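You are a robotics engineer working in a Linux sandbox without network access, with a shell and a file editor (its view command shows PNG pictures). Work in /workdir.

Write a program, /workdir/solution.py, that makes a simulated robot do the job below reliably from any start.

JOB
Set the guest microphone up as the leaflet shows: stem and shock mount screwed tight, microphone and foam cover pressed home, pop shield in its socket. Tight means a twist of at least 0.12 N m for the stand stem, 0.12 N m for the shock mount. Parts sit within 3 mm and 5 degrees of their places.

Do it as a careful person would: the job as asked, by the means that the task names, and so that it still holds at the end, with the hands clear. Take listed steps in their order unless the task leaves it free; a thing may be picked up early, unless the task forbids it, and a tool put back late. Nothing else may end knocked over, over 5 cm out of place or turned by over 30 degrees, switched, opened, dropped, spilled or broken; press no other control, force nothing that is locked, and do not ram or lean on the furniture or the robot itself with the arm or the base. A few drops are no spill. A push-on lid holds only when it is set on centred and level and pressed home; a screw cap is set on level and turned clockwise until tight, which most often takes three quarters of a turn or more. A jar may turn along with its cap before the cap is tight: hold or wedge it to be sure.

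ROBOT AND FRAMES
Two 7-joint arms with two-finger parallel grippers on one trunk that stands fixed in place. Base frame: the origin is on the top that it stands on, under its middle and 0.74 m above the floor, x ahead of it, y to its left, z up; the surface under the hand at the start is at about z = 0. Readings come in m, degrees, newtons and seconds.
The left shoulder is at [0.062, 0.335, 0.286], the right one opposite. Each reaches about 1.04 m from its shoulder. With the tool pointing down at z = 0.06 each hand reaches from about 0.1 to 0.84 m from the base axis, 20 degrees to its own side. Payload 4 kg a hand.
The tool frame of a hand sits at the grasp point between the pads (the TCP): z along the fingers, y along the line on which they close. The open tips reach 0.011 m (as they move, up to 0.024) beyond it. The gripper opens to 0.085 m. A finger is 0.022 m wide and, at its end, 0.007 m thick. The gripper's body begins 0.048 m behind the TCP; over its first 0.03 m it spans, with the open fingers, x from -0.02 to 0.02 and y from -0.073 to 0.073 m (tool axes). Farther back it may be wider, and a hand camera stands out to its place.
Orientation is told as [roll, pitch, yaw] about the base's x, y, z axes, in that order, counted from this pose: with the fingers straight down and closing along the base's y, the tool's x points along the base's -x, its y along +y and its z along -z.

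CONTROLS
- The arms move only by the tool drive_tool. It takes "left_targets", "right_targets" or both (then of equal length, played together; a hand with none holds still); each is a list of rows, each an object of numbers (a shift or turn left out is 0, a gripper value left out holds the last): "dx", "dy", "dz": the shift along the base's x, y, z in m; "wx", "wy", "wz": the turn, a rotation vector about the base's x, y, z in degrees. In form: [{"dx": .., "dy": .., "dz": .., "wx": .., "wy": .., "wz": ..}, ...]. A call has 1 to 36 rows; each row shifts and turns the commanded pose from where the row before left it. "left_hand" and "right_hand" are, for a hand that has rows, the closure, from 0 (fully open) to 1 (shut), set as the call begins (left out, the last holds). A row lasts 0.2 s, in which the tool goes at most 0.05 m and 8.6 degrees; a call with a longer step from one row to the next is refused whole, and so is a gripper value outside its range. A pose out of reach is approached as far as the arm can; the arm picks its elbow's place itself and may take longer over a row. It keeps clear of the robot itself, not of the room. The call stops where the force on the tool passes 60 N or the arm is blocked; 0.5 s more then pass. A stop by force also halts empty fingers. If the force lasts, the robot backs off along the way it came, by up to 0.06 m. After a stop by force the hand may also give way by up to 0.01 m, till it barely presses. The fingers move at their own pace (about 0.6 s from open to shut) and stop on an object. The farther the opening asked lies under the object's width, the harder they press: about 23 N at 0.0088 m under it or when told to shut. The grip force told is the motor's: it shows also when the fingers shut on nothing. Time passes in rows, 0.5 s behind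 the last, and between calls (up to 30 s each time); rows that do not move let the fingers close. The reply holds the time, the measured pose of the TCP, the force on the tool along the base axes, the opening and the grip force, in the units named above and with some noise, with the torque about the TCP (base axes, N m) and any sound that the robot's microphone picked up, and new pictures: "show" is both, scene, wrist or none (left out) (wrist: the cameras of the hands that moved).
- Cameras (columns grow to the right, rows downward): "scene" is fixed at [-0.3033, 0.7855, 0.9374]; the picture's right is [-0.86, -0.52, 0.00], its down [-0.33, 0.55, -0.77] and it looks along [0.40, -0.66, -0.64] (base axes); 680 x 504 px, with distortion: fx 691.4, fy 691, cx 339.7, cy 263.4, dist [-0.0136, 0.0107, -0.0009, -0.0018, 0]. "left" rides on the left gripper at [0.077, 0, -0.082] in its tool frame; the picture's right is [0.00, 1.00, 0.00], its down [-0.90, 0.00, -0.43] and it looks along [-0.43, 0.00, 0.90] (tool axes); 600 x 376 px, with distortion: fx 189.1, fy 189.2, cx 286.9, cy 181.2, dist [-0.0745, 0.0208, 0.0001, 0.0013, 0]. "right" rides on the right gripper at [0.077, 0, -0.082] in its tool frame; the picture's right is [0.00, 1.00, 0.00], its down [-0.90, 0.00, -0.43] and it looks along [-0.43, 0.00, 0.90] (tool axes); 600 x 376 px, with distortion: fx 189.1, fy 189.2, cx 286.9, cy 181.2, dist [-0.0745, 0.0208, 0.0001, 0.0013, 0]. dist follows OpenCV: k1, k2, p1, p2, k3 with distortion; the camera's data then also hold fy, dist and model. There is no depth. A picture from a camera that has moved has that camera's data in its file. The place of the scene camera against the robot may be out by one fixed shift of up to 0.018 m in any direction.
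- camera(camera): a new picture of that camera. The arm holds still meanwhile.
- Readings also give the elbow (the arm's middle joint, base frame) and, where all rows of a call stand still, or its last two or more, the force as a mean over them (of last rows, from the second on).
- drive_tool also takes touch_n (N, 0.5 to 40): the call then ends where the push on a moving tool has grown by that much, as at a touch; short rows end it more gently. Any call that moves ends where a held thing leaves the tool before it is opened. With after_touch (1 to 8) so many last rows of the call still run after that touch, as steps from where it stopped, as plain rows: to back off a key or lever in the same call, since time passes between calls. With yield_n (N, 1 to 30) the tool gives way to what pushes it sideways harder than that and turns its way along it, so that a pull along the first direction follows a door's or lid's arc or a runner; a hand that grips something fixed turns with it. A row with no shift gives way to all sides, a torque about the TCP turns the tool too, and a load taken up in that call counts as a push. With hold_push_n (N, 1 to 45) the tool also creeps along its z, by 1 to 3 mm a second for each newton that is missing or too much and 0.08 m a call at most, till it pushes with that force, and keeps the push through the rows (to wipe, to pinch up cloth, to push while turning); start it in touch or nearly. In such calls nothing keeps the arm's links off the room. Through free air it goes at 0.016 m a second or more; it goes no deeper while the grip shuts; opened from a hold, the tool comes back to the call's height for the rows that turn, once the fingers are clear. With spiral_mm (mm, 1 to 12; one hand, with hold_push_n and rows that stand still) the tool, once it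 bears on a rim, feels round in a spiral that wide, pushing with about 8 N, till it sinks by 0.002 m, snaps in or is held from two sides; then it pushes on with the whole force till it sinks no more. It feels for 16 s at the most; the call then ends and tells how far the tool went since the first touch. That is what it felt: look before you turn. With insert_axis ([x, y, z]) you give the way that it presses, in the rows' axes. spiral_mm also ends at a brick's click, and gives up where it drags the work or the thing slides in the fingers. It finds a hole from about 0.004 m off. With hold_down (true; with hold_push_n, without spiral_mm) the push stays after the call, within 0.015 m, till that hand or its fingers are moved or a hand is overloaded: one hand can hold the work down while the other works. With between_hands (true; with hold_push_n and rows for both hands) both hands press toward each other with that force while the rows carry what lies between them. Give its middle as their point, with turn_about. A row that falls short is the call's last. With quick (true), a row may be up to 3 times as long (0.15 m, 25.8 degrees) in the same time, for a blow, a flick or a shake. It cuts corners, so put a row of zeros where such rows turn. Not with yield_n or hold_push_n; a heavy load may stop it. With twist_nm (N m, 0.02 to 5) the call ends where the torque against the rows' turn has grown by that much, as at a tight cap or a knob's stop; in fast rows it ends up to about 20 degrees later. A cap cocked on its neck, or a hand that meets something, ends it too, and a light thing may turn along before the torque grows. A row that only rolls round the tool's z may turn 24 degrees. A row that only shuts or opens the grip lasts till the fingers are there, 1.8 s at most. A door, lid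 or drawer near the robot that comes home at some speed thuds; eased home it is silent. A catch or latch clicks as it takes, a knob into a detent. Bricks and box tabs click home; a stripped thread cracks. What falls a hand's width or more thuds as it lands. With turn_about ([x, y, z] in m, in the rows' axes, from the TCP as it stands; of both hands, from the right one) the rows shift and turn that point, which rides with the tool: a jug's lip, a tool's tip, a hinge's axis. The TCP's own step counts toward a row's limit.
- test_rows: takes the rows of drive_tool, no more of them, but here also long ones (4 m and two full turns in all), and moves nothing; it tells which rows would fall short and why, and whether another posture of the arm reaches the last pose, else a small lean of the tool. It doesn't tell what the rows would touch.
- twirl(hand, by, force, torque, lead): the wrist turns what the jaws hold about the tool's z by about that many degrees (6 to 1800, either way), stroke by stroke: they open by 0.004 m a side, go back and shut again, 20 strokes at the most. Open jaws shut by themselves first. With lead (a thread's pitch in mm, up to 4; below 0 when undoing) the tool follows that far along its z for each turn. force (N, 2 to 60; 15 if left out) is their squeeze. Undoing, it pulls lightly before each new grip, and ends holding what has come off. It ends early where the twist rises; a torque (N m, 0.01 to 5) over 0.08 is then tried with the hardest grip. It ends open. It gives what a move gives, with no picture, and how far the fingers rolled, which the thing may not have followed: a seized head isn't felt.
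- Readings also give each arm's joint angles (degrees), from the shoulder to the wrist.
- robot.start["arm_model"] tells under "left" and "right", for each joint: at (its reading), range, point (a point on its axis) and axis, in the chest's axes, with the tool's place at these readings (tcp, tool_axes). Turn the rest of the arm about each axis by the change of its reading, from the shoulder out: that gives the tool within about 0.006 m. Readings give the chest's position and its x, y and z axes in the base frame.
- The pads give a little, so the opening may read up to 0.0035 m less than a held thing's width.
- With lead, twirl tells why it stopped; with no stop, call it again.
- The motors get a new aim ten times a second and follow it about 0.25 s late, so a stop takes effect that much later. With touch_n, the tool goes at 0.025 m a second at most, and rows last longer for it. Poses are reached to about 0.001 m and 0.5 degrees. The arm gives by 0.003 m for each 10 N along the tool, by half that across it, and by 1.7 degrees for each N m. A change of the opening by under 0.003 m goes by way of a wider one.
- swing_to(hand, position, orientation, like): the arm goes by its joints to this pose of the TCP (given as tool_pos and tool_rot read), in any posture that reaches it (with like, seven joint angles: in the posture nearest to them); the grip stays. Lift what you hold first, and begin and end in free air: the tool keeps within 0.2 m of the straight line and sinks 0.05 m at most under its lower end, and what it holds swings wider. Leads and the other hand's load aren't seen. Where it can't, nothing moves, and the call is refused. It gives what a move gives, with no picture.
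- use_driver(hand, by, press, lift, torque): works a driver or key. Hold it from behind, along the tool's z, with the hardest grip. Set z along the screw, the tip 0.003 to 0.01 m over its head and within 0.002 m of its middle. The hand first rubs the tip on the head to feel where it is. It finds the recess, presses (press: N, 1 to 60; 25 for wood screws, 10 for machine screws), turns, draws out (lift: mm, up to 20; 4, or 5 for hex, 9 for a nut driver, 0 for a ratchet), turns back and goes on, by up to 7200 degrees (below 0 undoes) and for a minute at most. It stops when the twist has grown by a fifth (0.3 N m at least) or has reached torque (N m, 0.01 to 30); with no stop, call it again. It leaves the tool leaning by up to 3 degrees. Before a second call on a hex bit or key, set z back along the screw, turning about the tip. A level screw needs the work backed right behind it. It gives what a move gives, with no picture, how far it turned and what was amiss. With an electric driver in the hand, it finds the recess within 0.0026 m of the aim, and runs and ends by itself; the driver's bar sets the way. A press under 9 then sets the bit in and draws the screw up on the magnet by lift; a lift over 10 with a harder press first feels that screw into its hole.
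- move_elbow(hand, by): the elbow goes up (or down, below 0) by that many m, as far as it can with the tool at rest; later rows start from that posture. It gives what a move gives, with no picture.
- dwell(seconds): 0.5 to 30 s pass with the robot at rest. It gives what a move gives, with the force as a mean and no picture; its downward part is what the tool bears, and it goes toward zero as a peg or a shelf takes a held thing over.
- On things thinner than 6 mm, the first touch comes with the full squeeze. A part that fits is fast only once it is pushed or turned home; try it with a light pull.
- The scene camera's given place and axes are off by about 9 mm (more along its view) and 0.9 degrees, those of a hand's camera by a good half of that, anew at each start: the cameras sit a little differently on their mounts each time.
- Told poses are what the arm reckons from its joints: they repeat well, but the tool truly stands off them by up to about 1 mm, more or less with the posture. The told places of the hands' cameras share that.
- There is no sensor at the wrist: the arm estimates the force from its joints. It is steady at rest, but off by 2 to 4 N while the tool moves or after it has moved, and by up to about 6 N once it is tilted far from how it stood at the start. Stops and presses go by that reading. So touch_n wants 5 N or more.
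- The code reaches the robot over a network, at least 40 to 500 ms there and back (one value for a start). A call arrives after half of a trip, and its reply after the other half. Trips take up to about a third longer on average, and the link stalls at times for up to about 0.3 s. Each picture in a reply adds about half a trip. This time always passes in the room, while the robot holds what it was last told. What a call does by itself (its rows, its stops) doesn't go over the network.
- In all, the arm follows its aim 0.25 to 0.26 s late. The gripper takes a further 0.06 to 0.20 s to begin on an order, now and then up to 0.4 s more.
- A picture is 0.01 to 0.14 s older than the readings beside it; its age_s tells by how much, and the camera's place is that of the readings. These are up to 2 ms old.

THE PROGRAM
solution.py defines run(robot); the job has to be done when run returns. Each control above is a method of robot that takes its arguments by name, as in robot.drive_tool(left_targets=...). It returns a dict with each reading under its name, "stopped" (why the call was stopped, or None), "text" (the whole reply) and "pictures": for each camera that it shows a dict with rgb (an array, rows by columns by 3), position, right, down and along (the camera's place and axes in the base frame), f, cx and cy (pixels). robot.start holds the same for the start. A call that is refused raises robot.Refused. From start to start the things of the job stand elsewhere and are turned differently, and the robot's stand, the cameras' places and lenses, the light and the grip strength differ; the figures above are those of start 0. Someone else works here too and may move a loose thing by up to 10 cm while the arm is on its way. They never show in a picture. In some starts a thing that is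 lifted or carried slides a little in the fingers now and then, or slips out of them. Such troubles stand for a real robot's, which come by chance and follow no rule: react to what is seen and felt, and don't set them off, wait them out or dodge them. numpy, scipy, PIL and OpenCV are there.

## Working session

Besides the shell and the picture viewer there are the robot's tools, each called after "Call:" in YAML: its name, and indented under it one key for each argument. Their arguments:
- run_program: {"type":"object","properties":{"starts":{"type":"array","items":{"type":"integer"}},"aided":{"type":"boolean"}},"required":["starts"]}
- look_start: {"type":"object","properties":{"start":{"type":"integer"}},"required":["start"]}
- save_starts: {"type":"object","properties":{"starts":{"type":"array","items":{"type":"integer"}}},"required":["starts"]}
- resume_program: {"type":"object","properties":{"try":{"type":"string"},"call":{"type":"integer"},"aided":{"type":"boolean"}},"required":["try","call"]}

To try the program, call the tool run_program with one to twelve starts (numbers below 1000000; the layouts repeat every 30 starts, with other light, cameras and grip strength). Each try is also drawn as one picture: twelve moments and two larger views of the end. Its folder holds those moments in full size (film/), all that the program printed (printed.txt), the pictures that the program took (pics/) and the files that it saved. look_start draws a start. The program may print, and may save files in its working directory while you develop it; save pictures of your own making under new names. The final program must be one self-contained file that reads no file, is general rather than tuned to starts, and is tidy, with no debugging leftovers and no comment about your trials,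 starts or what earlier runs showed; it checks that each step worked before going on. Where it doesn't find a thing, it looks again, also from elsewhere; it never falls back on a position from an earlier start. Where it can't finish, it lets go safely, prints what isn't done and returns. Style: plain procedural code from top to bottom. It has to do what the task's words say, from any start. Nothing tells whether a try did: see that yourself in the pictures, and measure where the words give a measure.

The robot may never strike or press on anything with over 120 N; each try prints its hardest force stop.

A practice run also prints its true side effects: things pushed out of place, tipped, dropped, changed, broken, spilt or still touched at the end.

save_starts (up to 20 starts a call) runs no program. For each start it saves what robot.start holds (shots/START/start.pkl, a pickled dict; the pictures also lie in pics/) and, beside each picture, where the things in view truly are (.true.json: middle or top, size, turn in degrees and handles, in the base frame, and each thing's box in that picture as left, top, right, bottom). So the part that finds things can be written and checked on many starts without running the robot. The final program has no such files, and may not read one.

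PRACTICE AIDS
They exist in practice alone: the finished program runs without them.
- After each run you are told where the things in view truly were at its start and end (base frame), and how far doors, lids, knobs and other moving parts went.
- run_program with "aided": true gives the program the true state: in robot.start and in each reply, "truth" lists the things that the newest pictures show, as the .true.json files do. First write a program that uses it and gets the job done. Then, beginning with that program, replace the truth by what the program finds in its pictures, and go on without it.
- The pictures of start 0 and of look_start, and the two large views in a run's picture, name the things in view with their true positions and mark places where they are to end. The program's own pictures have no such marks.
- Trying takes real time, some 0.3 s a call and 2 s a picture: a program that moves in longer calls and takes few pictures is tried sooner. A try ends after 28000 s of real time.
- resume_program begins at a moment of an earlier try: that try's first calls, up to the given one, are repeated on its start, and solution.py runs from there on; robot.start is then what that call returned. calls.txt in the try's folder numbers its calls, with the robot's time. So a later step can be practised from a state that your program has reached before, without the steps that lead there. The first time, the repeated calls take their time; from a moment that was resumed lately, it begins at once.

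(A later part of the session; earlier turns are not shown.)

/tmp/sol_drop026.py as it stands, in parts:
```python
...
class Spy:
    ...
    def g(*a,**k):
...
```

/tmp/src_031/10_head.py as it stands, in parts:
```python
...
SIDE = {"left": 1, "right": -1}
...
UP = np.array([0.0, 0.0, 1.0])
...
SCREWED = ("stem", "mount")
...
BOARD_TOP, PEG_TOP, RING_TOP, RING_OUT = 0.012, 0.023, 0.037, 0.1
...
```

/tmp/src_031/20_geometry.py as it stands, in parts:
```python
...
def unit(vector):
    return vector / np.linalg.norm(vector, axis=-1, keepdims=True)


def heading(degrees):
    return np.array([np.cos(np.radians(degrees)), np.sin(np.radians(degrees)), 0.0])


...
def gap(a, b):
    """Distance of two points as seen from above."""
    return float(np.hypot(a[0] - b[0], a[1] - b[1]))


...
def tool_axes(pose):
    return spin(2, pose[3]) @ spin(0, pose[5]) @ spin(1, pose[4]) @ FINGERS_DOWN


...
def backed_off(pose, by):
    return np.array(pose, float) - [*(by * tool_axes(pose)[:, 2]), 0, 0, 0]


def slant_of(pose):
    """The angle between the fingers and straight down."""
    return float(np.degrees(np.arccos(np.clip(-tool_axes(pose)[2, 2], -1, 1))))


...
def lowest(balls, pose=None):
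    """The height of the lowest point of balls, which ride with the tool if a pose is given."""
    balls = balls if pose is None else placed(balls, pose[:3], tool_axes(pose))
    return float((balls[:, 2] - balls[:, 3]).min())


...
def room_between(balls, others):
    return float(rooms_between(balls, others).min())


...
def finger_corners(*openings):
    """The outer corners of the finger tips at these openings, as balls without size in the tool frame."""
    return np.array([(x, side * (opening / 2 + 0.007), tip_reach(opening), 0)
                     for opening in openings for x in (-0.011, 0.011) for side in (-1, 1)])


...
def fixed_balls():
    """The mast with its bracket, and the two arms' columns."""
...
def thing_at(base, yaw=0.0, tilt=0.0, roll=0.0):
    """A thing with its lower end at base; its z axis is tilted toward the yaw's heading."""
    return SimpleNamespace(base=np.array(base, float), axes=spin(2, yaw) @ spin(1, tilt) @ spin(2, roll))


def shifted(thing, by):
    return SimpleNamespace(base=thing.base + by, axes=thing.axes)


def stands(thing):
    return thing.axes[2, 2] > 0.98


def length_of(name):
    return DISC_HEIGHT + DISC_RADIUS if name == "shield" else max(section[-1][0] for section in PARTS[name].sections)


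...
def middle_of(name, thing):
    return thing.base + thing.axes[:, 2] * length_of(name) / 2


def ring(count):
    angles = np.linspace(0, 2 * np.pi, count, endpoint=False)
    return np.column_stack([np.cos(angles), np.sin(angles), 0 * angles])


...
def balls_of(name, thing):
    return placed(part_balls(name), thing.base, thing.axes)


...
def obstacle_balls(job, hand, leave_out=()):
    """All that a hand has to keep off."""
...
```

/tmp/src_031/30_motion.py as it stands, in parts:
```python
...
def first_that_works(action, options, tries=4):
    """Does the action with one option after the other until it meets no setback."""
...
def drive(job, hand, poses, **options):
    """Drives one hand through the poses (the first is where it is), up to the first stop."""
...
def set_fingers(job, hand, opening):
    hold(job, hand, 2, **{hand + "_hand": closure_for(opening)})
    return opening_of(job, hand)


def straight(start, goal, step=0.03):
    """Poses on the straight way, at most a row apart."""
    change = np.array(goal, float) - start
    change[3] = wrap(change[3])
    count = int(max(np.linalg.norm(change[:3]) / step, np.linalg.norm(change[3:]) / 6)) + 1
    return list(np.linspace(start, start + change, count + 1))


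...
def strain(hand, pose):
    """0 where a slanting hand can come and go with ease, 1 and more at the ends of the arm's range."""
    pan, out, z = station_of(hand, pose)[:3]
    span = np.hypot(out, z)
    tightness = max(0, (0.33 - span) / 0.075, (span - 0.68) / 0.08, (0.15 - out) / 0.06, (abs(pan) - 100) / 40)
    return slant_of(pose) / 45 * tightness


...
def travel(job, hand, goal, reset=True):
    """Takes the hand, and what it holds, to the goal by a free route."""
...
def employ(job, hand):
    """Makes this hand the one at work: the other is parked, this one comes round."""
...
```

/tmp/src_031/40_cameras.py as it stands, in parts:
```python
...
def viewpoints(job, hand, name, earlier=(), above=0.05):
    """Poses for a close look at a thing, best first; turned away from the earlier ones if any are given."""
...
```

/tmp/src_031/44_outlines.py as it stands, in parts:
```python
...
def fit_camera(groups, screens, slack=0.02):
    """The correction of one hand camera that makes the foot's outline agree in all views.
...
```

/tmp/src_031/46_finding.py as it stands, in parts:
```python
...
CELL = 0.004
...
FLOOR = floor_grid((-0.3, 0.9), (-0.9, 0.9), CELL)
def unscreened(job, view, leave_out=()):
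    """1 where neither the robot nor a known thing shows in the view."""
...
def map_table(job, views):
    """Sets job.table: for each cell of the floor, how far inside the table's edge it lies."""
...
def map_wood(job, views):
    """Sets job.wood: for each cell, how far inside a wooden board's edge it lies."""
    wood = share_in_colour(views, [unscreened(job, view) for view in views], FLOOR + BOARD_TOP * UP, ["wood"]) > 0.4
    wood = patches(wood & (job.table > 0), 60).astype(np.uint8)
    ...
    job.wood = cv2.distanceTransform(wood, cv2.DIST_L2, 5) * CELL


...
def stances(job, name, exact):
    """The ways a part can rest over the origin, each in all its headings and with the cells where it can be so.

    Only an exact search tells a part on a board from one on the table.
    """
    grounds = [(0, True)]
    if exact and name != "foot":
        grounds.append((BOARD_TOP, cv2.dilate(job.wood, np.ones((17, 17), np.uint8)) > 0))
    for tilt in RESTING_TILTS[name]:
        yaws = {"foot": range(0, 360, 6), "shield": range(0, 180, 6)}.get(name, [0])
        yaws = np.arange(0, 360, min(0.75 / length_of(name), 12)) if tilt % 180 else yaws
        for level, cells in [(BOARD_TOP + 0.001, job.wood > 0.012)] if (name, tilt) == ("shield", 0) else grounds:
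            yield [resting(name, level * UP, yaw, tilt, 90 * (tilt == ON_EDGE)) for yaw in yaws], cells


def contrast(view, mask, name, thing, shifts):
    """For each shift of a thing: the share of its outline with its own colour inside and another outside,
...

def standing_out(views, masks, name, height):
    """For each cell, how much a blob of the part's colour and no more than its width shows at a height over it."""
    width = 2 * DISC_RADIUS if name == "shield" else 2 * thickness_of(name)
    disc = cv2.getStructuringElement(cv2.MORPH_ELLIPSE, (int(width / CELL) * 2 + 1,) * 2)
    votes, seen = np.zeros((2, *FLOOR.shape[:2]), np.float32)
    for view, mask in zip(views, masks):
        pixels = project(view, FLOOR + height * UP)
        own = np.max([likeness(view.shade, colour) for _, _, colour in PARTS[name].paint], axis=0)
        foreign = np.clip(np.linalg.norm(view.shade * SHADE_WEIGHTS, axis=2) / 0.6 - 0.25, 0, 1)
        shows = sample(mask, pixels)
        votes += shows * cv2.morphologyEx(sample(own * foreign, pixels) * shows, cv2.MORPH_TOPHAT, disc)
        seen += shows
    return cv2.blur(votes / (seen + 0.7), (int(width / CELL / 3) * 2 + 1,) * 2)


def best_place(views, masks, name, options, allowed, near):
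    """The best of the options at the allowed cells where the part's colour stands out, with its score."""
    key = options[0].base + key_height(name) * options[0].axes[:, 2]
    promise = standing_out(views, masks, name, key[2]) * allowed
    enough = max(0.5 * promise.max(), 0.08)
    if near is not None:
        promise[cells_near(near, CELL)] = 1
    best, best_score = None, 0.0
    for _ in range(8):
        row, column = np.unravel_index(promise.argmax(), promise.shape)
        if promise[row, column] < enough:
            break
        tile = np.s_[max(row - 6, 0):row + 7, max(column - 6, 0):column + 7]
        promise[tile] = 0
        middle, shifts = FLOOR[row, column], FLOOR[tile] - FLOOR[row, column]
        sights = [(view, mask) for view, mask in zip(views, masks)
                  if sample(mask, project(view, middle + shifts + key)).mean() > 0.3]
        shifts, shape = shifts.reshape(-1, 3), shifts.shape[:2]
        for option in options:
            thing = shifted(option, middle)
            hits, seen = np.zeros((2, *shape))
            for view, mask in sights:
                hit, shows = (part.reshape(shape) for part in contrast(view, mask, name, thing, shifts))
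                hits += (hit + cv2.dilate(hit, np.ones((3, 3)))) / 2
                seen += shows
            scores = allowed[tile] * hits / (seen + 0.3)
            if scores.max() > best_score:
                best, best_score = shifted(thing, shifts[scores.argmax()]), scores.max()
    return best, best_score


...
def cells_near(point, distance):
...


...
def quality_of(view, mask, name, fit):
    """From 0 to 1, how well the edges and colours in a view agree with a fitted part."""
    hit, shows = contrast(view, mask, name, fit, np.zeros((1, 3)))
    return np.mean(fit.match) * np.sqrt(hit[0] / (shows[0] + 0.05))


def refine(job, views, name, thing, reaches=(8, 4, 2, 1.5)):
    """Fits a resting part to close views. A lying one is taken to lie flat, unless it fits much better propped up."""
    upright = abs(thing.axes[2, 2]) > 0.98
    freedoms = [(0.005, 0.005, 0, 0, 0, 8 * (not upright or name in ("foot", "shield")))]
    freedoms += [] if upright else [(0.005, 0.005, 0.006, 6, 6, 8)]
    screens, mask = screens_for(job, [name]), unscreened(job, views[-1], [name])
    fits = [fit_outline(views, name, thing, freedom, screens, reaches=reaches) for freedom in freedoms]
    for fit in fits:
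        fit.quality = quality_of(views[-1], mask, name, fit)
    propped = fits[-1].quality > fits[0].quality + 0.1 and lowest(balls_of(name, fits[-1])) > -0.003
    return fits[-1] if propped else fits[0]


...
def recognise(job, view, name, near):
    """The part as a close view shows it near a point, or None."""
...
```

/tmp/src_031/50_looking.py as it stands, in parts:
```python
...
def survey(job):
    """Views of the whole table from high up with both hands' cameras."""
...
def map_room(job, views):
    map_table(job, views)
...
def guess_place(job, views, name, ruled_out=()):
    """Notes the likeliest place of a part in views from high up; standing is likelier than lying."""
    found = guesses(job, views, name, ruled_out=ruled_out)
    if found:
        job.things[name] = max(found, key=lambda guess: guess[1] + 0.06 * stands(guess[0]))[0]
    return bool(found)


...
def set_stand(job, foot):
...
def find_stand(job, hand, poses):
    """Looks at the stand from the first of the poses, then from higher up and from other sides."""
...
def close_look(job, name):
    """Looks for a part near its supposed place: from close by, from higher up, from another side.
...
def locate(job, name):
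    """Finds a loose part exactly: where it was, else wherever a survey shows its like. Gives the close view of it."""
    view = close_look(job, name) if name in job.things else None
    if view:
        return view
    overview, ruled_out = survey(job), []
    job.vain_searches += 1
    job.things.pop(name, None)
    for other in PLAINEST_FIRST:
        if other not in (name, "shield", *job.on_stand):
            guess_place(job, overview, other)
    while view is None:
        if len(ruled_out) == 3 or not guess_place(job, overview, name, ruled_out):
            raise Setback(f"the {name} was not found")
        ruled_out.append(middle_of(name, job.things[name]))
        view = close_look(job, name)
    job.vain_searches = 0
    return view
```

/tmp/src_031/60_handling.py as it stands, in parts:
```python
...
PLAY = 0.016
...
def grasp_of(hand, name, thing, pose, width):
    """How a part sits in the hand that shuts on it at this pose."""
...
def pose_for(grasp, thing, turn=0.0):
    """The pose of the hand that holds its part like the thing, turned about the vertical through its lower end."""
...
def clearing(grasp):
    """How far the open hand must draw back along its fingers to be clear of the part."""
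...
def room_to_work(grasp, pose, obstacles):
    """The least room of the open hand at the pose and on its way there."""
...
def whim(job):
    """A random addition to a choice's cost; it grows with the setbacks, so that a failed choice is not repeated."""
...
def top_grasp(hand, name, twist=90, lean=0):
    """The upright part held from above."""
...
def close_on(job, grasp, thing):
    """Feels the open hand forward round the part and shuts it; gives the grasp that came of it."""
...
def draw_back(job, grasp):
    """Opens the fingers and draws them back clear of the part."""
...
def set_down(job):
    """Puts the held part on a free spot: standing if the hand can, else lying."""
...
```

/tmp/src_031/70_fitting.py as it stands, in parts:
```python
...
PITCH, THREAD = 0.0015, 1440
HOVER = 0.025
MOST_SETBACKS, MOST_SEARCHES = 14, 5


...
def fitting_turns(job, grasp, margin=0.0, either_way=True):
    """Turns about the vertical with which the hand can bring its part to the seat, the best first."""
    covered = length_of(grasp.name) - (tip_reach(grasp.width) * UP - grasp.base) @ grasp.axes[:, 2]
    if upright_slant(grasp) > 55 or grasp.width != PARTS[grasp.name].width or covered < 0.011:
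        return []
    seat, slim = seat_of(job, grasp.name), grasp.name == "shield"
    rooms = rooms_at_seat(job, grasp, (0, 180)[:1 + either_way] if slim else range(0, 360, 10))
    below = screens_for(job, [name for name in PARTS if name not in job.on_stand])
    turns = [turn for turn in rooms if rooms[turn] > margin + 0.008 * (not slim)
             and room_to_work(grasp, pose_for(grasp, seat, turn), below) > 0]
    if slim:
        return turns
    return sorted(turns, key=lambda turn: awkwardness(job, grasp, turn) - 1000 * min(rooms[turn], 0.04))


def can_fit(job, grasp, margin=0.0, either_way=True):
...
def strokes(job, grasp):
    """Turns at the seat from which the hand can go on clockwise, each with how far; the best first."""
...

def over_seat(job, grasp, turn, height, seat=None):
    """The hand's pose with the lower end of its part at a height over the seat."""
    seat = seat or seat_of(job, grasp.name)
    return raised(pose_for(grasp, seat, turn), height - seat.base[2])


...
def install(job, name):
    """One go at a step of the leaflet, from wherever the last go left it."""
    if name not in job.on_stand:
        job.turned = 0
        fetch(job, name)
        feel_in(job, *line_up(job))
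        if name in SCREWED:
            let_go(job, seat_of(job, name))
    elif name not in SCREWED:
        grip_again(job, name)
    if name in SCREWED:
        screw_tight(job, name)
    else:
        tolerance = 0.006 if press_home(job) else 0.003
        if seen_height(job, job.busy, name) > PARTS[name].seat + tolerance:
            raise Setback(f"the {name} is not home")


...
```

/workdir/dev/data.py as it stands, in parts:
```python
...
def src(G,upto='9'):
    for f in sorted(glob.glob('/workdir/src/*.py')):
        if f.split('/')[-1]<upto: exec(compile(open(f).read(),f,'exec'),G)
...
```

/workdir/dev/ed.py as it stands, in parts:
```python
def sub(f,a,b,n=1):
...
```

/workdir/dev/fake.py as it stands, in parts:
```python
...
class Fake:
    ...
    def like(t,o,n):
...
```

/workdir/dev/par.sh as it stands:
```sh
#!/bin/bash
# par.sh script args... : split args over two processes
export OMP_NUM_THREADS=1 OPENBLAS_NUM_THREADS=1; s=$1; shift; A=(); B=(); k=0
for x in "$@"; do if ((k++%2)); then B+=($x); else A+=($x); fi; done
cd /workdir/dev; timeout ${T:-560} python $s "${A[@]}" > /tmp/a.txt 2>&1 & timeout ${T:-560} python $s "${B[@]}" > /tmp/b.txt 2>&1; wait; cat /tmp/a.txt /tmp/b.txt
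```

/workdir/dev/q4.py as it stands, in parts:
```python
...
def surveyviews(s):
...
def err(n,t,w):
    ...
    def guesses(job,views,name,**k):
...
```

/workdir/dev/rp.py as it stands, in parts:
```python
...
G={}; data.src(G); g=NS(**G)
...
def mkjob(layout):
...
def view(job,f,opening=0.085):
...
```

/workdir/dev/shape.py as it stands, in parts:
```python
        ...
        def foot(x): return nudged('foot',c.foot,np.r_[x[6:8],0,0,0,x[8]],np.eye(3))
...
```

View /tmp/m.png

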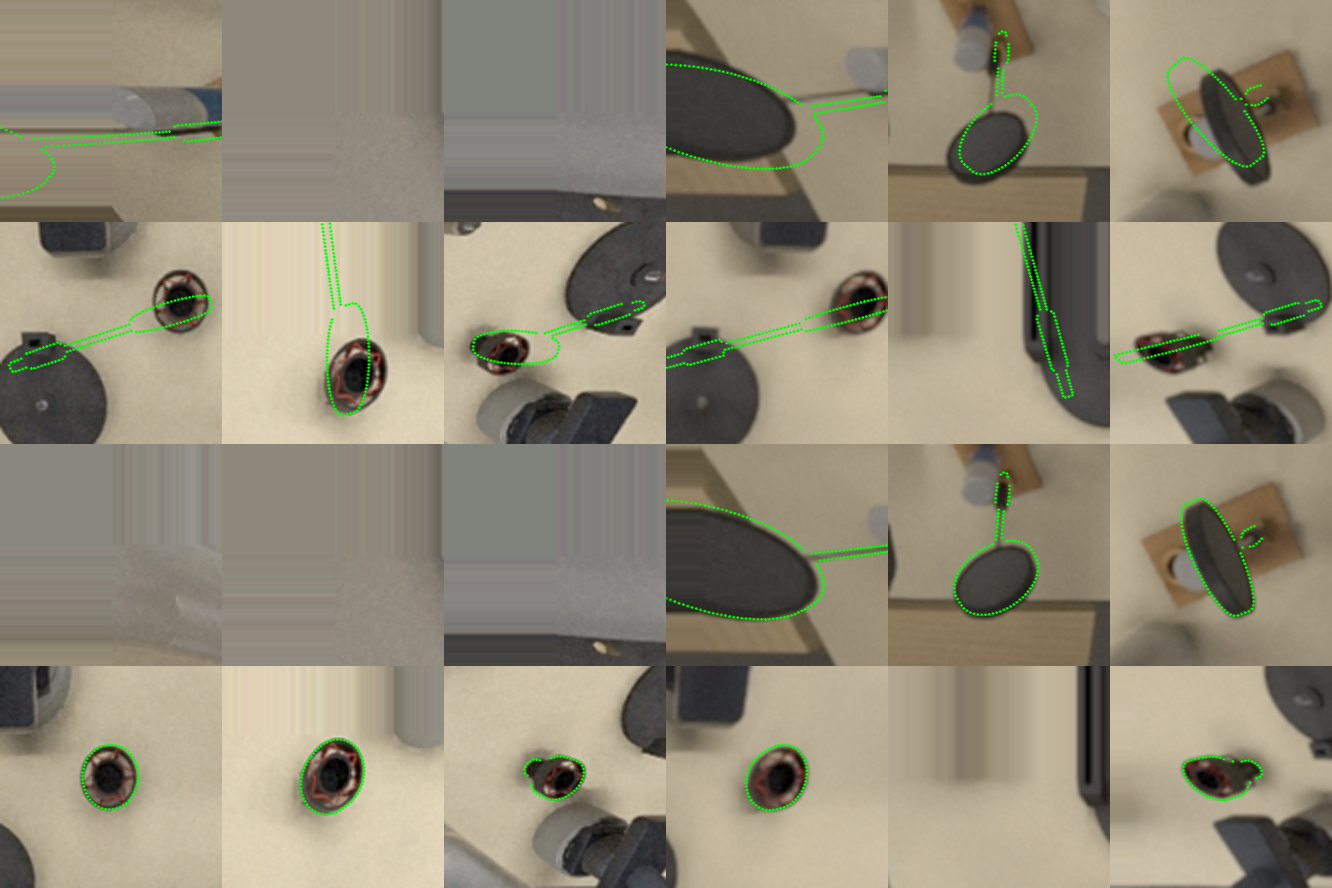

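View /tmp/t.png

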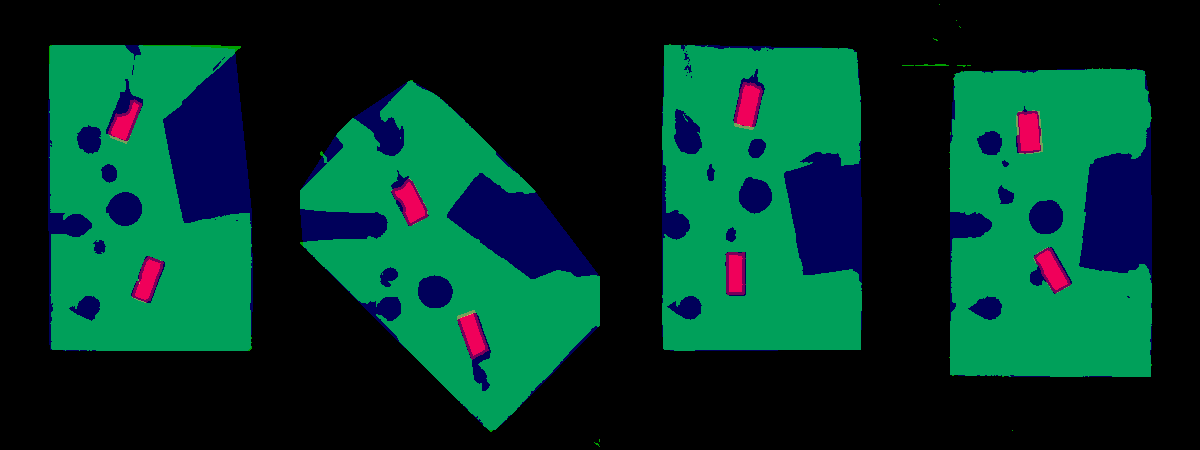

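```bash
cd /workdir/dev; cat > q6.py <<'EOF'
from rp import *
import time
def ease(job):
    out={}
    for n in list(g.PARTS)[1:]:
        job.on_stand=[]
        if n in g.SCREWED: out[n]=any(g.strokes(job,g.top_grasp(h,n)) for h in g.SIDE)
        elif n=='shield': out[n]=any(g.can_fit(job,g.top_grasp(h,n,tw,l),0.005) for l in (0,15,-15,30,-30,45,-45) for tw in (90,) for h in g.SIDE)
        else: out[n]=any(g.can_fit(job,g.top_grasp(h,n,90,l),0.005) for l in (0,30,-30) for h in g.SIDE)
    return [n for n in out if not out[n]]
for L in map(int,sys.argv[1:]):
    job=mkjob(L); W=dict(job.things); foot=W['foot']; job.things={'foot':foot}; bad=[]; k=0; t0=time.process_time()
    others=np.vstack([g.fixed_balls(),job.boards,g.obstacle_balls(job,'left',leave_out=['foot'])]+[g.balls_of(n,t) for n,t in W.items() if n!='foot'])
    for r in (0.06,0.1):
      for a in range(0,360,30):
        f=g.shifted(foot,r*g.heading(a))
        if g.room_between(g.balls_of('foot',f),others)<0.005: continue
        job.things['foot']=f; k+=1; b=ease(job)
        if b: bad.append((f.base[:2].round(2).tolist(),''.join(x[:2] for x in b)))
    print(L,foot.base[:2].round(2),k,f'c{time.process_time()-t0:.0f}',*bad,flush=True)
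EOF
T=300 ./par.sh q6.py $(seq 0 29) | sort -n | tr -d "'" | cut -c1-330
```

```text
0 [ 0.33 -0.14] 17 c3
1 [ 0.3  -0.28] 17 c3 ([0.25, -0.31], sh) ([0.25, -0.37], stmo)
2 [ 0.28 -0.18] 14 c3
3 [ 0.28 -0.03] 13 c3
4 [ 0.26 -0.27] 21 c4 ([0.2, -0.27], stmo) ([0.21, -0.3], stmo) ([0.18, -0.22], sh) ([0.26, -0.37], stmo)
5 [0.28 0.17] 15 c3
6 [ 0.34 -0.03] 17 c3
7 [0.17 0.06] 16 c3
8 [ 0.33 -0.03] 13 c2
9 [0.06 0.16] 14 c3 ([0.11, 0.19], stmosh) ([0.03, 0.21], stmosh) ([0.15, 0.21], stmosh) ([-0.04, 0.16], stmo)
10 [0.36 0.15] 15 c3
11 [0.21 0.12] 16 c3
12 [0.15 0.1 ] 11 c2 ([0.1, 0.19], stmo)
13 [ 0.21 -0.21] 22 c4 ([0.15, -0.21], stmo) ([0.16, -0.24], stmo) ([0.18, -0.26], stmo) ([0.11, -0.21], stmo) ([0.21, -0.31], stmo)
14 [ 0.32 -0.12] 17 c3
15 [0.24 0.26] 17 c3 ([0.21, 0.31], stmo) ([0.19, 0.29], stmo) ([0.18, 0.26], stmo) ([0.24, 0.36], stmo) ([0.19, 0.35], stmo)
16 [ 0.23 -0.25] 19 c3 ([0.17, -0.25], stmo) ([0.18, -0.28], stmo) ([0.2, -0.3], stmo)
17 [ 0.16 -0.14] 18 c3 ([0.13, -0.2], stmo) ([0.07, -0.19], stmo)
18 [ 0.2  -0.07] 16 c3
19 [ 0.33 -0.08] 17 c3
20 [ 0.27 -0.07] 21 c5
21 [ 0.3  -0.23] 19 c4
22 [0.23 0.03] 15 c3
23 [0.27 0.2 ] 17 c3
24 [ 0.24 -0.2 ] 19 c3 ([0.14, -0.2], stmo) ([0.15, -0.25], stmo) ([0.19, -0.28], stmo)
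25 [ 0.22 -0.04] 16 c4
26 [ 0.38 -0.1 ] 15 c3
27 [0.22 0.04] 21 c4
28 [0.34 0.18] 17 c3
29 [0.27 0.  ] 15 c3
```

```bash
cd /workdir/dev; cat ed.py; cat r1.py; echo ----; cat r6.py; ls ../runs | awk -F_ '{print $1}' | sort | uniq -c | tail -12
```

```text
def sub(f,a,b,n=1):
    p='/workdir/src/'+f; s=open(p).read(); assert s.count(a)==n,(f,a,s.count(a)); open(p,'w').write(s.replace(a,b))
# r1.py RUN name call... : replay recognise on recorded views
from data import *
G={}; src(G); g=NS(**G); np.set_printoptions(precision=4,suppress=True,linewidth=200)
def rebuild(run,v):
    S=pickle.load(open(f'/workdir/runs/{run}/stock.pkl','rb'))
    job=NS(**S); job.corrections=v.corrections; job.table_shades=v.shades; job.ruled_out={}; G['develop'](job,v); G['where']=lambda job,hand:v.tool
    job.held=NS(**v.held) if v.held else None; job.on_stand=list(v.on_stand); job.things={n:NS(**t) for n,t in v.things.items()}; return job
def desc(n,t): return f"mid{g.middle_of(n,t)} z{t.base[2]:.4f} ax{t.axes[:,2].round(2)} q{getattr(t,'quality',-1):.2f}"
if __name__=='__main__':
  run,name=sys.argv[1:3]; ims=[]
  for v in load(run):
    if v.call not in map(int,sys.argv[3:]): continue
    job=rebuild(run,v); near=g.middle_of(name,job.things[name]); print(v.call,'near',near,'true',v.truth[FULL[name]]['centre'],v.truth[FULL[name]]['tilt'])
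    found=G['guesses'](job,[v],name,near); im=cv2.resize(v.rgb,None,fx=2,fy=2,interpolation=cv2.INTER_CUBIC)
    best=None
    for t,s in found:
        print('  guess',desc(name,t),round(s,2))
        for va in G['look_alikes'](job,v,name,t):
            f=G['refine'](job,[v],name,va); print('     ',desc(name,f),np.round(f.match,2))
            if best is None or f.quality>best.quality: best=f
    if best:
        for q in G['pixels_of'](v,best,G['outline'](v,name,best)[0]): cv2.circle(im,(int((q[0]+.5)*2),int((q[1]+.5)*2)),1,(0,255,0),-1)
    c=(g.project(v,np.array(v.truth[FULL[name]]['centre']))*2).astype(int); c=np.clip(c,220,[980,532])
    ims.append(im[c[1]-220:c[1]+220,c[0]-220:c[0]+220])
  mont(ims,3,'/workdir/pics/a.png')
----
# r6.py RUN name : replay recognise on all 'locate' views where the part is not upright; error against truth
from r1 import *
import os
if os.path.exists('new.py') and not os.environ.get('OLD'): exec(open('new.py').read(),G)
name=sys.argv[1]; ims=[]
for run in sys.argv[2:]:
  out=[]
  for v in load(run):
    t=v.truth.get(FULL[name])
    if v.tag!='locate' or not t or t['tilt']<30 or name not in v.things or v.held or t['centre'][2]<-0.1: continue
    if name=='shield' and len(v.on_stand)<4: continue
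    job=rebuild(run,v); near=g.middle_of(name,job.things[name])
    if g.gap(near,t['centre'])>0.2: continue
    f=G['recognise'](job,v,name,near)
    out.append(f"{v.call}:"+('-' if f is None else f"{1000*g.gap(g.middle_of(name,f),t['centre']):.0f}({f.quality:.2f})"))
    if len(out)>int(os.environ.get('N',30)): break
  print(run,*out,flush=True)
      1 021
     12 022
      1 023
     12 024
     12 025
     12 026
      1 027
      1 028
     12 029
     12 030
     12 031
     12 032
```

```bash
cd /workdir/dev; cat > /tmp/e1.py <<'EOF'
import sys; sys.path.insert(0,'/workdir/dev')
from ed import sub
# standing shield anywhere
sub('46_finding.py','''        for level, cells in [(BOARD_TOP + 0.001, job.wood > 0.012)] if (name, tilt) == ("shield", 0) else grounds:''',
'''        for level, cells in [(BOARD_TOP + 0.001, True)] if (name, tilt) == ("shield", 0) else grounds:''')
# stripes
sub('46_finding.py','''def standing_out(views, masks, name, height):''','''def stripiness(sights, name, thing):
    """How well a lying part's outline also fits one length ahead and behind, as it does on a stripe or a gap."""
    if abs(thing.axes[2, 2]) > 0.1 or not sights:
        return 0.0
    shifts = np.outer([-1, 1], length_of(name) * thing.axes[:, 2])
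    hits, seen = np.sum([contrast(view, mask, name, thing, shifts) for view, mask in sights], axis=(0, 2))
    return max(hits / (seen + 0.3) - 0.1, 0.0)


def standing_out(views, masks, name, height):''')
sub('46_finding.py','''    best, best_score = None, 0.0
    for _ in range(8):''','''    finds = [(None, 0.0)]
    for _ in range(8):''')
sub('46_finding.py','''        shifts, shape = shifts.reshape(-1, 3), shifts.shape[:2]
''','''        shifts, shape, fits = shifts.reshape(-1, 3), shifts.shape[:2], []
''')
sub('46_finding.py','''            if scores.max() > best_score:
                best, best_score = shifted(thing, shifts[scores.argmax()]), scores.max()
    return best, best_score
''','''            fits.append((shifted(thing, shifts[scores.argmax()]), scores.max()))
        thing, score = max(fits, key=lambda fit: fit[1])
        finds.append((thing, score - stripiness(sights, name, thing)))
    return max(finds, key=lambda find: find[1])
''')
sub('46_finding.py','''    return np.mean(fit.match) * np.sqrt(hit[0] / (shows[0] + 0.05))''',
'''    return np.mean(fit.match) * np.sqrt(max(hit[0] / (shows[0] + 0.05) - stripiness([(view, mask)], name, fit), 0))''')
# the shield's last millimetres beside the foam
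sub('70_fitting.py','''             and room_to_work(grasp, pose_for(grasp, seat, turn), below) > 0]''',
'''             and room_to_work(grasp, pose_for(grasp, seat, turn), below) > (0 if margin else -0.008)]''')
EOF
python /tmp/e1.py; grep -n "can_fit(\|fitting_turns(" ../src/*.py | grep -v "def "; cat > q7.py <<'EOF'
from q4 import *
# false stem of 75: close views
job,V,world=surveyviews(75); g.map_room(job,V); g.map_wood(job,V); job.things={n:t for n,t in world.items() if n!='stem'}
for hand in g.SIDE: job.corrections[hand],_=g.fit_camera([(job.things["foot"], [v for v in V if v.hand==hand])], g.NO_BALLS, slack=0.005)
print([(g.middle_of('stem',t)[:2],round(s,2)) for t,s in g.guesses(job,V,'stem')])
t=world['stem']
for d in (0,):
  print([np.round(g.contrast(v,g.unscreened(job,v,['stem']),'stem',t,np.zeros((1,3))),2).ravel() for v in V])
M=[g.unscreened(job,v,['stem']) for v in V]; P=g.standing_out(V,M,'stem',0.036)*(job.table>0.03); print('promise',P.max(),g.FLOOR.reshape(-1,3)[P.argmax()],P[g.cells_near(t.base,0.012)].max())
st=G['stripiness']
for k in '120 160 167 189 198 247 255 262 270 324 378'.split():
    v=view(job,f'/workdir/runs/032_start75/pics/{k}_right.png',0.04); out=[]
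    near=v.tool[:3]*[1,1,0]-0.05*g.heading(v.tool[3])
    for f in (lambda *a:0.0,st):
        G['stripiness']=f; r=g.recognise(job,v,'stem',near); out.append(None if r is None else (g.middle_of('stem',r).round(2).tolist(),round(r.axes[2,2],2),round(r.quality,2)))
    print(k,*out,flush=True)
EOF
python q7.py
```

```text
../src/60_handling.py:102:    fitters = [hand for hand in SIDE if can_fit(job, top_grasp(hand, name), margin=0.008)] or [grasp.hand]
../src/60_handling.py:162:    takes = [take for take in takes if can_fit(job, take, margin=0.004)][:4]
../src/60_handling.py:191:    from_above = name != "shield" and job.setbacks < 6 and any(can_fit(job, top_grasp(hand, name)) for hand in SIDE)
../src/60_handling.py:198:    uses = [(0, lambda grasp: upright_slant(grasp) < slant and can_fit(job, grasp, margin=0.012, either_way=False)),
../src/60_handling.py:199:            (30, lambda grasp: upright_slant(grasp) < slant and can_fit(job, grasp, margin=0.012)),
../src/60_handling.py:200:            (60, lambda grasp: upright_slant(grasp) < slant and can_fit(job, grasp, margin=0.005)),
../src/60_handling.py:399:        if upright_slant(job.held) < slant_allowed(job, name) and can_fit(job, job.held):
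../src/70_fitting.py:39:    return bool(fitting_turns(job, grasp, margin, either_way))
../src/70_fitting.py:59:    for turn in fitting_turns(job, grasp)[::1 if grasp.name == "shield" else 3]:
../src/70_fitting.py:70:    turns = fitting_turns(job, grasp)
../src/70_fitting.py:176:        ways = strokes(job, grasp) if name in SCREWED else [(turn, 0) for turn in fitting_turns(job, grasp)]
[(array([-0.228, -0.172]), np.float64(0.33)), (array([0.508, 0.736]), np.float64(0.31))]
[array([0., 0.]), array([0.73, 1.  ]), array([0., 0.]), array([0.75, 1.  ]), array([0., 0.])]
promise 0.556082 [-0.144 -0.284 -0.   ] 0.3447681
120 ([-0.21, -0.26, 0.05], np.float64(0.06), np.float64(0.64)) ([-0.06, -0.15, 0.01], np.float64(-0.0), np.float64(0.37))
160 ([-0.13, -0.34, 0.05], np.float64(-0.06), np.float64(0.58)) None
167 ([-0.16, -0.31, 0.04], np.float64(-0.42), np.float64(0.44)) ([-0.16, -0.31, 0.04], np.float64(-0.42), np.float64(0.44))
189 ([-0.12, -0.35, 0.04], np.float64(-0.13), np.float64(0.57)) ([-0.12, -0.35, 0.04], np.float64(-0.13), np.float64(0.57))
198 ([-0.15, -0.32, 0.03], np.float64(-0.13), np.float64(0.53)) None
247 ([-0.16, -0.3, 0.01], np.float64(-0.0), np.float64(0.38)) ([-0.16, -0.3, 0.01], np.float64(-0.0), np.float64(0.37))
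255 ([-0.15, -0.33, 0.03], np.float64(-0.04), np.float64(0.73)) ([-0.15, -0.33, 0.03], np.float64(-0.04), np.float64(0.46))
262 ([-0.13, -0.34, 0.05], np.float64(-0.08), np.float64(0.71)) None
270 ([-0.17, -0.31, 0.03], np.float64(0.01), np.float64(0.64)) ([-0.1, -0.37, 0.05], np.float64(-0.06), np.float64(0.36))
324 ([-0.2, -0.29, 0.05], np.float64(-0.03), np.float64(0.58)) ([-0.12, -0.36, 0.05], np.float64(0.13), np.float64(0.34))
378 ([-0.27, -0.22, 0.03], np.float64(0.03), np.float64(0.64)) None
```

```bash
cd /workdir/dev; cat > /tmp/e2.py <<'EOF'
import sys; sys.path.insert(0,'/workdir/dev')
from ed import sub
sub('46_finding.py','''    enough = max(0.5 * promise.max(), 0.08)''','''    enough = max(0.4 * promise.max(), 0.08)''')
sub('46_finding.py','''    finds = [(None, 0.0)]
    for _ in range(8):''','''    finds = [(None, 0.0)]
    for _ in range(8 + 32 // len(options)):''')
sub('46_finding.py','''fits[0].quality + 0.1 and lowest(balls_of(name, fits[-1])) > -0.003''','''fits[0].quality + 0.1 and -0.003 < lowest(balls_of(name, fits[-1])) < 0.016''')
sub('46_finding.py','''    if abs(thing.axes[2, 2]) > 0.1 or not sights:''','''    if abs(thing.axes[2, 2]) > 0.5 or not sights:''')
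sub('50_looking.py','''    """Finds a loose part exactly: where it was, else wherever a survey shows its like. Gives the close view of it."""
    view = close_look(job, name) if name in job.things else None
    if view:
        return view
    overview, ruled_out = survey(job), []
    job.vain_searches += 1
    job.things.pop(name, None)
''','''    """Finds a loose part exactly: where it was, else wherever a survey shows its like. Gives the close view of it.

    A find that keeps coming to nothing may be false, and is checked against a survey too.
    """
    view = close_look(job, name) if name in job.things and job.setbacks % 5 != 4 else None
    if view:
        return view
    overview, ruled_out = survey(job), []
    job.vain_searches += 1
    last_known = {name: job.things.pop(name)} if name in job.things else {}
''')
sub('50_looking.py','''        if len(ruled_out) == 3 or not guess_place(job, overview, name, ruled_out):
''','''        if len(ruled_out) == 3 or not guess_place(job, overview, name, ruled_out):
            job.things.update(last_known)
''')
sub('70_fitting.py','''def over_seat(job, grasp, turn, height, seat=None):''','''def hardships(job, foot):
    """How many of the parts no hand could fit if the foot stood so."""
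    trial = SimpleNamespace(**dict(vars(job), things={"foot": foot}))
    screwable = [any(strokes(trial, top_grasp(hand, name)) for hand in SIDE) for name in SCREWED]
    pressable = [any(can_fit(trial, top_grasp(hand, name, lean=lean), margin=0.005)
                     for lean in (0, 15, -15, 30, -30, 45, -45) for hand in SIDE) for name in ("mic", "foam", "shield")]
    return (screwable + pressable).count(False)


def stud_grasp(hand, yaw, lean):
    """The foot pinched by its stud, with the fingers' lowest edge just over the stud's root."""
    pose = np.array([0.0, 0.0, 0.0, yaw, lean, 0.0])
    corners = finger_corners(STUD_WIDTH)[:, :3] @ tool_axes(pose).T
    pose[:3] = (STUD_ROOT + 0.0015) * UP - corners[corners[:, 2] < corners[:, 2].min() + 0.001].mean(axis=0)
    return grasp_of(hand, "foot", thing_at([0, 0, 0]), pose, STUD_WIDTH)


def foot_shifts(job):
    """Ways to draw the foot to where more of the parts can be fitted, the best first: (grasp, shift)."""
    foot, options = thing_at(job.things["foot"].base), []
    obstacles = {hand: obstacle_balls(job, hand, leave_out=["foot"]) for hand in SIDE}
    balls, before = balls_of("foot", job.things["foot"]), hardships(job, job.things["foot"])
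    for shift in FOOT_SHIFT * ring(16):
        rooms = [room_between(balls + [*(share * shift), 0], obstacles[job.busy]) for share in (0, 0.5, 1)]
        inside = job.table[cells_near(foot.base + shift, CELL)].min(initial=1)
        if min(rooms) < min(rooms[0] - 0.003, 0.005) or inside < 0.07:
            continue
        after = np.mean([hardships(job, shifted(job.things["foot"], share * shift)) for share in (0.75, 1, 1.25)])
        grips = itertools.product(SIDE, range(0, 360, 30), (0, 30, -30, 45, -45)) if after < before else ()
        for grasp in itertools.starmap(stud_grasp, grips):
            poses = [pose_for(grasp, shifted(foot, share * shift)) for share in (0, 0.5, 1)]
            room = min(room_to_work(grasp, pose, obstacles[grasp.hand]) for pose in poses)
            if room > 0.005:
                crosswise = abs(unit(shift) @ tool_axes(poses[0])[:, 0])
                cost = (100 * after + 0.2 * slant_of(poses[0]) + 20 * strain(grasp.hand, poses[0]) + 10 * crosswise
                        - 1000 * min(room, 0.025) - 300 * min(rooms[-1], 0.03) + 10 * whim(job))
                options.append((cost, grasp, shift))
    return [option[1:] for option in sorted(options, key=lambda option: option[0])]


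def shift_foot(job):
    """Draws the bare foot a little way along the table, out of a spot where the arms cannot work on it."""
    def approach(option):
        grasp, expected = option[0], job.things["foot"]
        employ(job, grasp.hand)
        foot, _ = find_stand(job, grasp.hand, viewpoints(job, grasp.hand, "foot"))
        if gap(foot.base, expected.base) > 0.01:
            return None, None
        set_fingers(job, grasp.hand, grasp.width + PLAY)
        travel(job, grasp.hand, backed_off(pose_for(grasp, thing_at(foot.base)), clearing(grasp)))
        return option

    grasp, shift = first_that_works(approach, foot_shifts(job))
    if grasp:
        hand, foot = grasp.hand, job.things["foot"]
        close_on(job, grasp, thing_at(foot.base))
        start = job.aim[hand]
        drive(job, hand, straight(start, start + [*shift, 0, 0, 0], 0.005), touch_n=25)
        set_stand(job, shifted(foot, (job.aim[hand] - start)[:3] * [1, 1, 0]))
        draw_back(job, grasp)
        find_stand(job, hand, viewpoints(job, hand, "foot"))


def over_seat(job, grasp, turn, height, seat=None):''')
sub('70_fitting.py','''HOVER = 0.025
''','''HOVER = 0.025
STUD_WIDTH, STUD_ROOT, FOOT_SHIFT = 0.01, 0.026, 0.04
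''')
sub('70_fitting.py','''    """One go at a step of the leaflet, from wherever the last go left it."""
''','''    """One go at a step of the leaflet, from wherever the last go left it."""
    for _ in range(3):
        if not job.on_stand and hardships(job, job.things["foot"]):
            if job.held:
                set_down(job)
            with contextlib.suppress(Setback):
                shift_foot(job)
''')
EOF
python /tmp/e2.py; grep -n '"foot"' ../src/10_head.py; cat > q8.py <<'EOF'
from q4 import *
# survey: shield and stem only, the rest as they truly are
for s in map(int,sys.argv[1:]):
    job,V,world=surveyviews(s); t0=time.process_time(); g.map_table(job,V); job.leaflet=mkjob(s%30).leaflet; g.map_wood(job,V); job.things['foot']=world['foot']; out=[]
    for hand in g.SIDE: job.corrections[hand],_=g.fit_camera([(job.things["foot"], [v for v in V if v.hand==hand])], g.NO_BALLS, slack=0.005)
    for n in g.PLAINEST_FIRST:
        if n in os.environ.get('P','shield stem'):
            F=g.guesses(job,V,n); t=max(F,key=lambda x:x[1]+0.06*g.stands(x[0]))[0] if F else None
            out.append(n+' '+' '.join(f"{x:.2f}{'' if g.gap(g.middle_of(n,u),g.middle_of(n,world[n]))<0.04 else '!'}" for u,x in F)+' '+err(n,t,world[n]))
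        job.things[n]=world[n]
    print(s,f'c{time.process_time()-t0:.0f}',*out,flush=True)
EOF
T=560 ./par.sh q8.py 75 78 $(seq 60 74) 76 77 79 80 81 82 83 | sort -n
```

```text
32:    "foot": SimpleNamespace(
65:RESTING_TILTS = {"foot": [0], "stem": [0, 90], "mount": [0, 54, 90, 180], "mic": [0, 90], "foam": [0, 90, 180],
60 c32 shield 0.79 0.36! 0.51!  stem 0.78 0.44 
61 c26 shield 0.39! 0.35! 0.44! shield:321mm/t0@[0.36, -0.74] stem 0.67 0.45! 
62 c27 shield 0.80 0.36! 0.56!  stem 0.68 0.46! 
63 c30 shield 0.85 0.30! 0.49!  stem 0.79 0.38 
64 c22 shield 0.35! 0.47! 0.52! shield:855mm/t79@[0.13, 0.32] stem 0.71 0.39! 
65 c31 shield 0.87 0.40! 0.57!  stem 0.52 0.85 
66 c30 shield 0.88 0.35! 0.50!  stem 0.80 0.43! 
67 c33 shield 0.82 0.35! 0.61!  stem 0.75 0.52 
68 c28 shield 0.87 0.38! 0.57!  stem 0.67 0.48 
69 c33 shield 0.83 0.46! 0.60!  stem 0.84 0.67 
70 c30 shield 0.81 0.30! 0.51!  stem 0.74 0.66! 
71 c32 shield 0.86 0.39! 0.55!  stem 0.78 0.51! 
72 c27 shield 0.90 0.44!  stem 0.76 0.48! 
73 c25 shield 0.77 0.34! 0.55!  stem 0.75 0.53! 
74 c27 shield 0.59! 0.32! 0.58! shield:323mm/t0@[-0.01, -0.62] stem 0.72 0.46! 
75 c21 shield 0.62! 0.43! 0.57! shield:434mm/t0@[-0.07, 0.26] stem 0.65 0.31! 
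76 c23 shield 0.32! 0.35! 0.61! shield:573mm/t79@[0.35, 0.04] stem 0.75 0.46! 
77 c29 shield 0.85 0.34! 0.53!  stem 0.71 0.41! 
78 c32 shield 0.83 0.34! 0.58!  stem 0.76 0.48 
79 c30 shield 0.80 0.36! 0.46!  stem 0.69 0.47! 
80 c28 shield 0.90 0.32! 0.57!  stem 0.65 0.47! 
81 c28 shield 0.84 0.33! 0.43!  stem 0.56 0.46! 
82 c33 shield 0.84 0.34! 0.63!  stem 0.77 0.46 
83 c25 shield 0.41! 0.61! shield:555mm/t79@[0.03, 0.37] stem 0.72 0.61! 
```

```bash
cd /workdir/dev; cat > /tmp/e3.py <<'EOF'
import sys; sys.path.insert(0,'/workdir/dev')
from ed import sub
sub('46_finding.py','''    Only an exact search tells a part on a board from one on the table.
    """
    grounds = [(0, True)]
    if exact and name != "foot":
        grounds.append((BOARD_TOP, cv2.dilate(job.wood, np.ones((17, 17), np.uint8)) > 0))
''','''    Only an exact search tells a part on a board from one on the table, or follows the shield to where its block has gone.
    """
    grounds = [(0, True)]
    boards = cv2.dilate(job.wood, np.ones((17, 17), np.uint8)) > 0
    if exact and name != "foot":
        grounds.append((BOARD_TOP, boards))
'''.replace('from one on the table, or follows the shield to where its block has gone.','from one on the table, or finds the shield on a shifted block.'))
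sub('46_finding.py','''[(BOARD_TOP + 0.001, True)] if''','''[(BOARD_TOP + 0.001, boards | exact)] if''')
sub('50_looking.py','''        job.things[name] = max(found, key=lambda guess: guess[1] + 0.06 * stands(guess[0]))[0]''',
'''        lead = 0.2 if name == "shield" else 0.06
        job.things[name] = max(found, key=lambda guess: guess[1] + lead * stands(guess[0]))[0]''')
sub('50_looking.py','''    job.vain_searches += 1
''','''    job.vain_searches += 1
    map_wood(job, overview)
''')
EOF
python /tmp/e3.py; P=shield T=560 ./par.sh q8.py 75 78 $(seq 60 74) 76 77 79 80 81 82 83 | sort -n
```

```text
60 c31 shield 0.79 0.36! 0.51! 
61 c22 shield 0.75 0.35! 0.44! 
62 c26 shield 0.80 0.36! 0.56! 
63 c29 shield 0.85 0.30! 0.49! 
64 c21 shield 0.81 0.47! 0.52! 
65 c34 shield 0.87 0.40! 0.57! 
66 c29 shield 0.88 0.35! 0.50! 
67 c30 shield 0.82 0.35! 0.61! 
68 c26 shield 0.87 0.38! 0.57! 
69 c30 shield 0.83 0.46! 0.60! 
70 c26 shield 0.85 0.30! 0.51! 
71 c32 shield 0.86 0.39! 0.55! 
72 c24 shield 0.90 0.44! 
73 c22 shield 0.77 0.34! 0.55! 
74 c26 shield 0.85 0.32! 0.58! 
75 c20 shield 0.71 0.43! 0.57! 
76 c20 shield 0.87 0.35! 0.61! 
77 c26 shield 0.85 0.34! 0.53! 
78 c28 shield 0.83 0.34! 0.58! 
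79 c26 shield 0.80 0.36! 0.46! 
80 c26 shield 0.90 0.32! 0.57! 
81 c24 shield 0.84 0.33! 0.43! 
82 c28 shield 0.85 0.34! 0.63! 
83 c19 shield 0.78 0.41! 0.61! 
```

```bash
cd /workdir/dev; sed -i "s#glob.glob('/workdir/src/\*.py')#glob.glob(__import__('os').environ.get('SRC','/workdir/src')+'/*.py')#" data.py; grep -n SRC data.py; ls new.py 2>/dev/null; export OMP_NUM_THREADS=1 OPENBLAS_NUM_THREADS=1; R=$(cd ../runs; ls -d 029_* 026_*); (for n in stem mic; do echo $n; N=2 SRC=/tmp/src_031 timeout 270 python r6.py $n $R | awk 'NF>1{printf "%s | ", $0}'; echo; done > /tmp/a.txt 2>&1 & for n in stem mic; do echo $n; N=2 timeout 270 python r6.py $n $R | awk 'NF>1{printf "%s | ", $0}'; echo; done > /tmp/b.txt 2>&1; wait); sed 's/_start/s/g' /tmp/a.txt; echo; sed 's/_start/s/g' /tmp/b.txt
```

```text
16:    for f in sorted(glob.glob(__import__('os').environ.get('SRC','/workdir/src')+'/*.py')):
stem
026s30 111:2(0.74) 114:1(0.73) 129:2(0.74) | 026s31 115:1(0.46) 127:2(0.71) 138:1(0.74) | 026s33 117:10(0.69) 120:3(0.57) 130:2(0.70) | 026s34 103:1(0.64) 122:1(0.71) | 026s35 89:0(0.70) 117:- 120:- | 026s36 114:2(0.67) 117:2(0.60) 139:1(0.52) | 026s38 106:1(0.80) 109:1(0.54) 120:2(0.59) | 029s31 108:1(0.75) 111:1(0.57) 135:1(0.87) | 029s33 117:6(0.61) 121:4(0.72) 142:1(0.66) | 029s35 93:0(0.68) 123:5(0.75) 126:2(0.53) | 029s36 119:6(0.43) 122:1(0.76) 142:1(0.62) | 029s42 169:0(0.74) 172:0(0.76) 175:0(0.87) | 029s43 109:1(0.74) 128:1(0.70) | 029s45 110:14(0.41) 113:1(0.54) | 
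mic
026s34 579:3(0.84) | 026s36 89:- 114:2(0.71) 117:2(0.76) | 026s37 318:0(0.84) 323:0(0.92) | 026s38 428:1(0.85) 431:1(0.91) 450:1(0.90) | 026s41 91:- | 029s31 410:1(0.80) 443:0(0.88) | 029s32 335:2(0.91) 338:1(0.93) | 029s35 450:1(0.85) 453:0(0.83) | 029s36 90:- 119:- 122:- | 029s41 91:3(0.83) 118:2(0.78) 122:- | 

stem
026s30 111:2(0.74) 114:1(0.73) 129:2(0.74) | 026s31 115:1(0.46) 127:2(0.71) 138:1(0.74) | 026s33 117:10(0.69) 120:3(0.57) 130:2(0.70) | 026s34 103:1(0.64) 122:1(0.71) | 026s35 89:0(0.62) 117:- 120:- | 026s36 114:2(0.67) 117:2(0.60) 139:1(0.52) | 026s38 106:1(0.80) 109:1(0.54) 120:2(0.59) | 029s31 108:1(0.75) 111:1(0.57) 135:1(0.87) | 029s33 117:6(0.61) 121:4(0.71) 142:1(0.66) | 029s35 93:0(0.61) 123:5(0.75) 126:2(0.53) | 029s36 119:6(0.43) 122:1(0.76) 142:1(0.62) | 029s42 169:0(0.74) 172:0(0.76) 175:0(0.87) | 029s43 109:1(0.74) 128:1(0.70) | 029s45 110:14(0.41) 113:1(0.51) | 
mic
026s34 579:3(0.84) | 026s36 89:- 114:2(0.71) 117:2(0.75) | 026s37 318:0(0.84) 323:0(0.92) | 026s38 428:1(0.85) 431:1(0.91) 450:1(0.90) | 026s41 91:- | 029s31 410:1(0.80) 443:0(0.88) | 029s32 335:2(0.91) 338:1(0.93) | 029s35 450:1(0.85) 453:0(0.83) | 029s36 90:- 119:- 122:- | 029s41 91:3(0.83) 118:2(0.77) 122:- | 
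```

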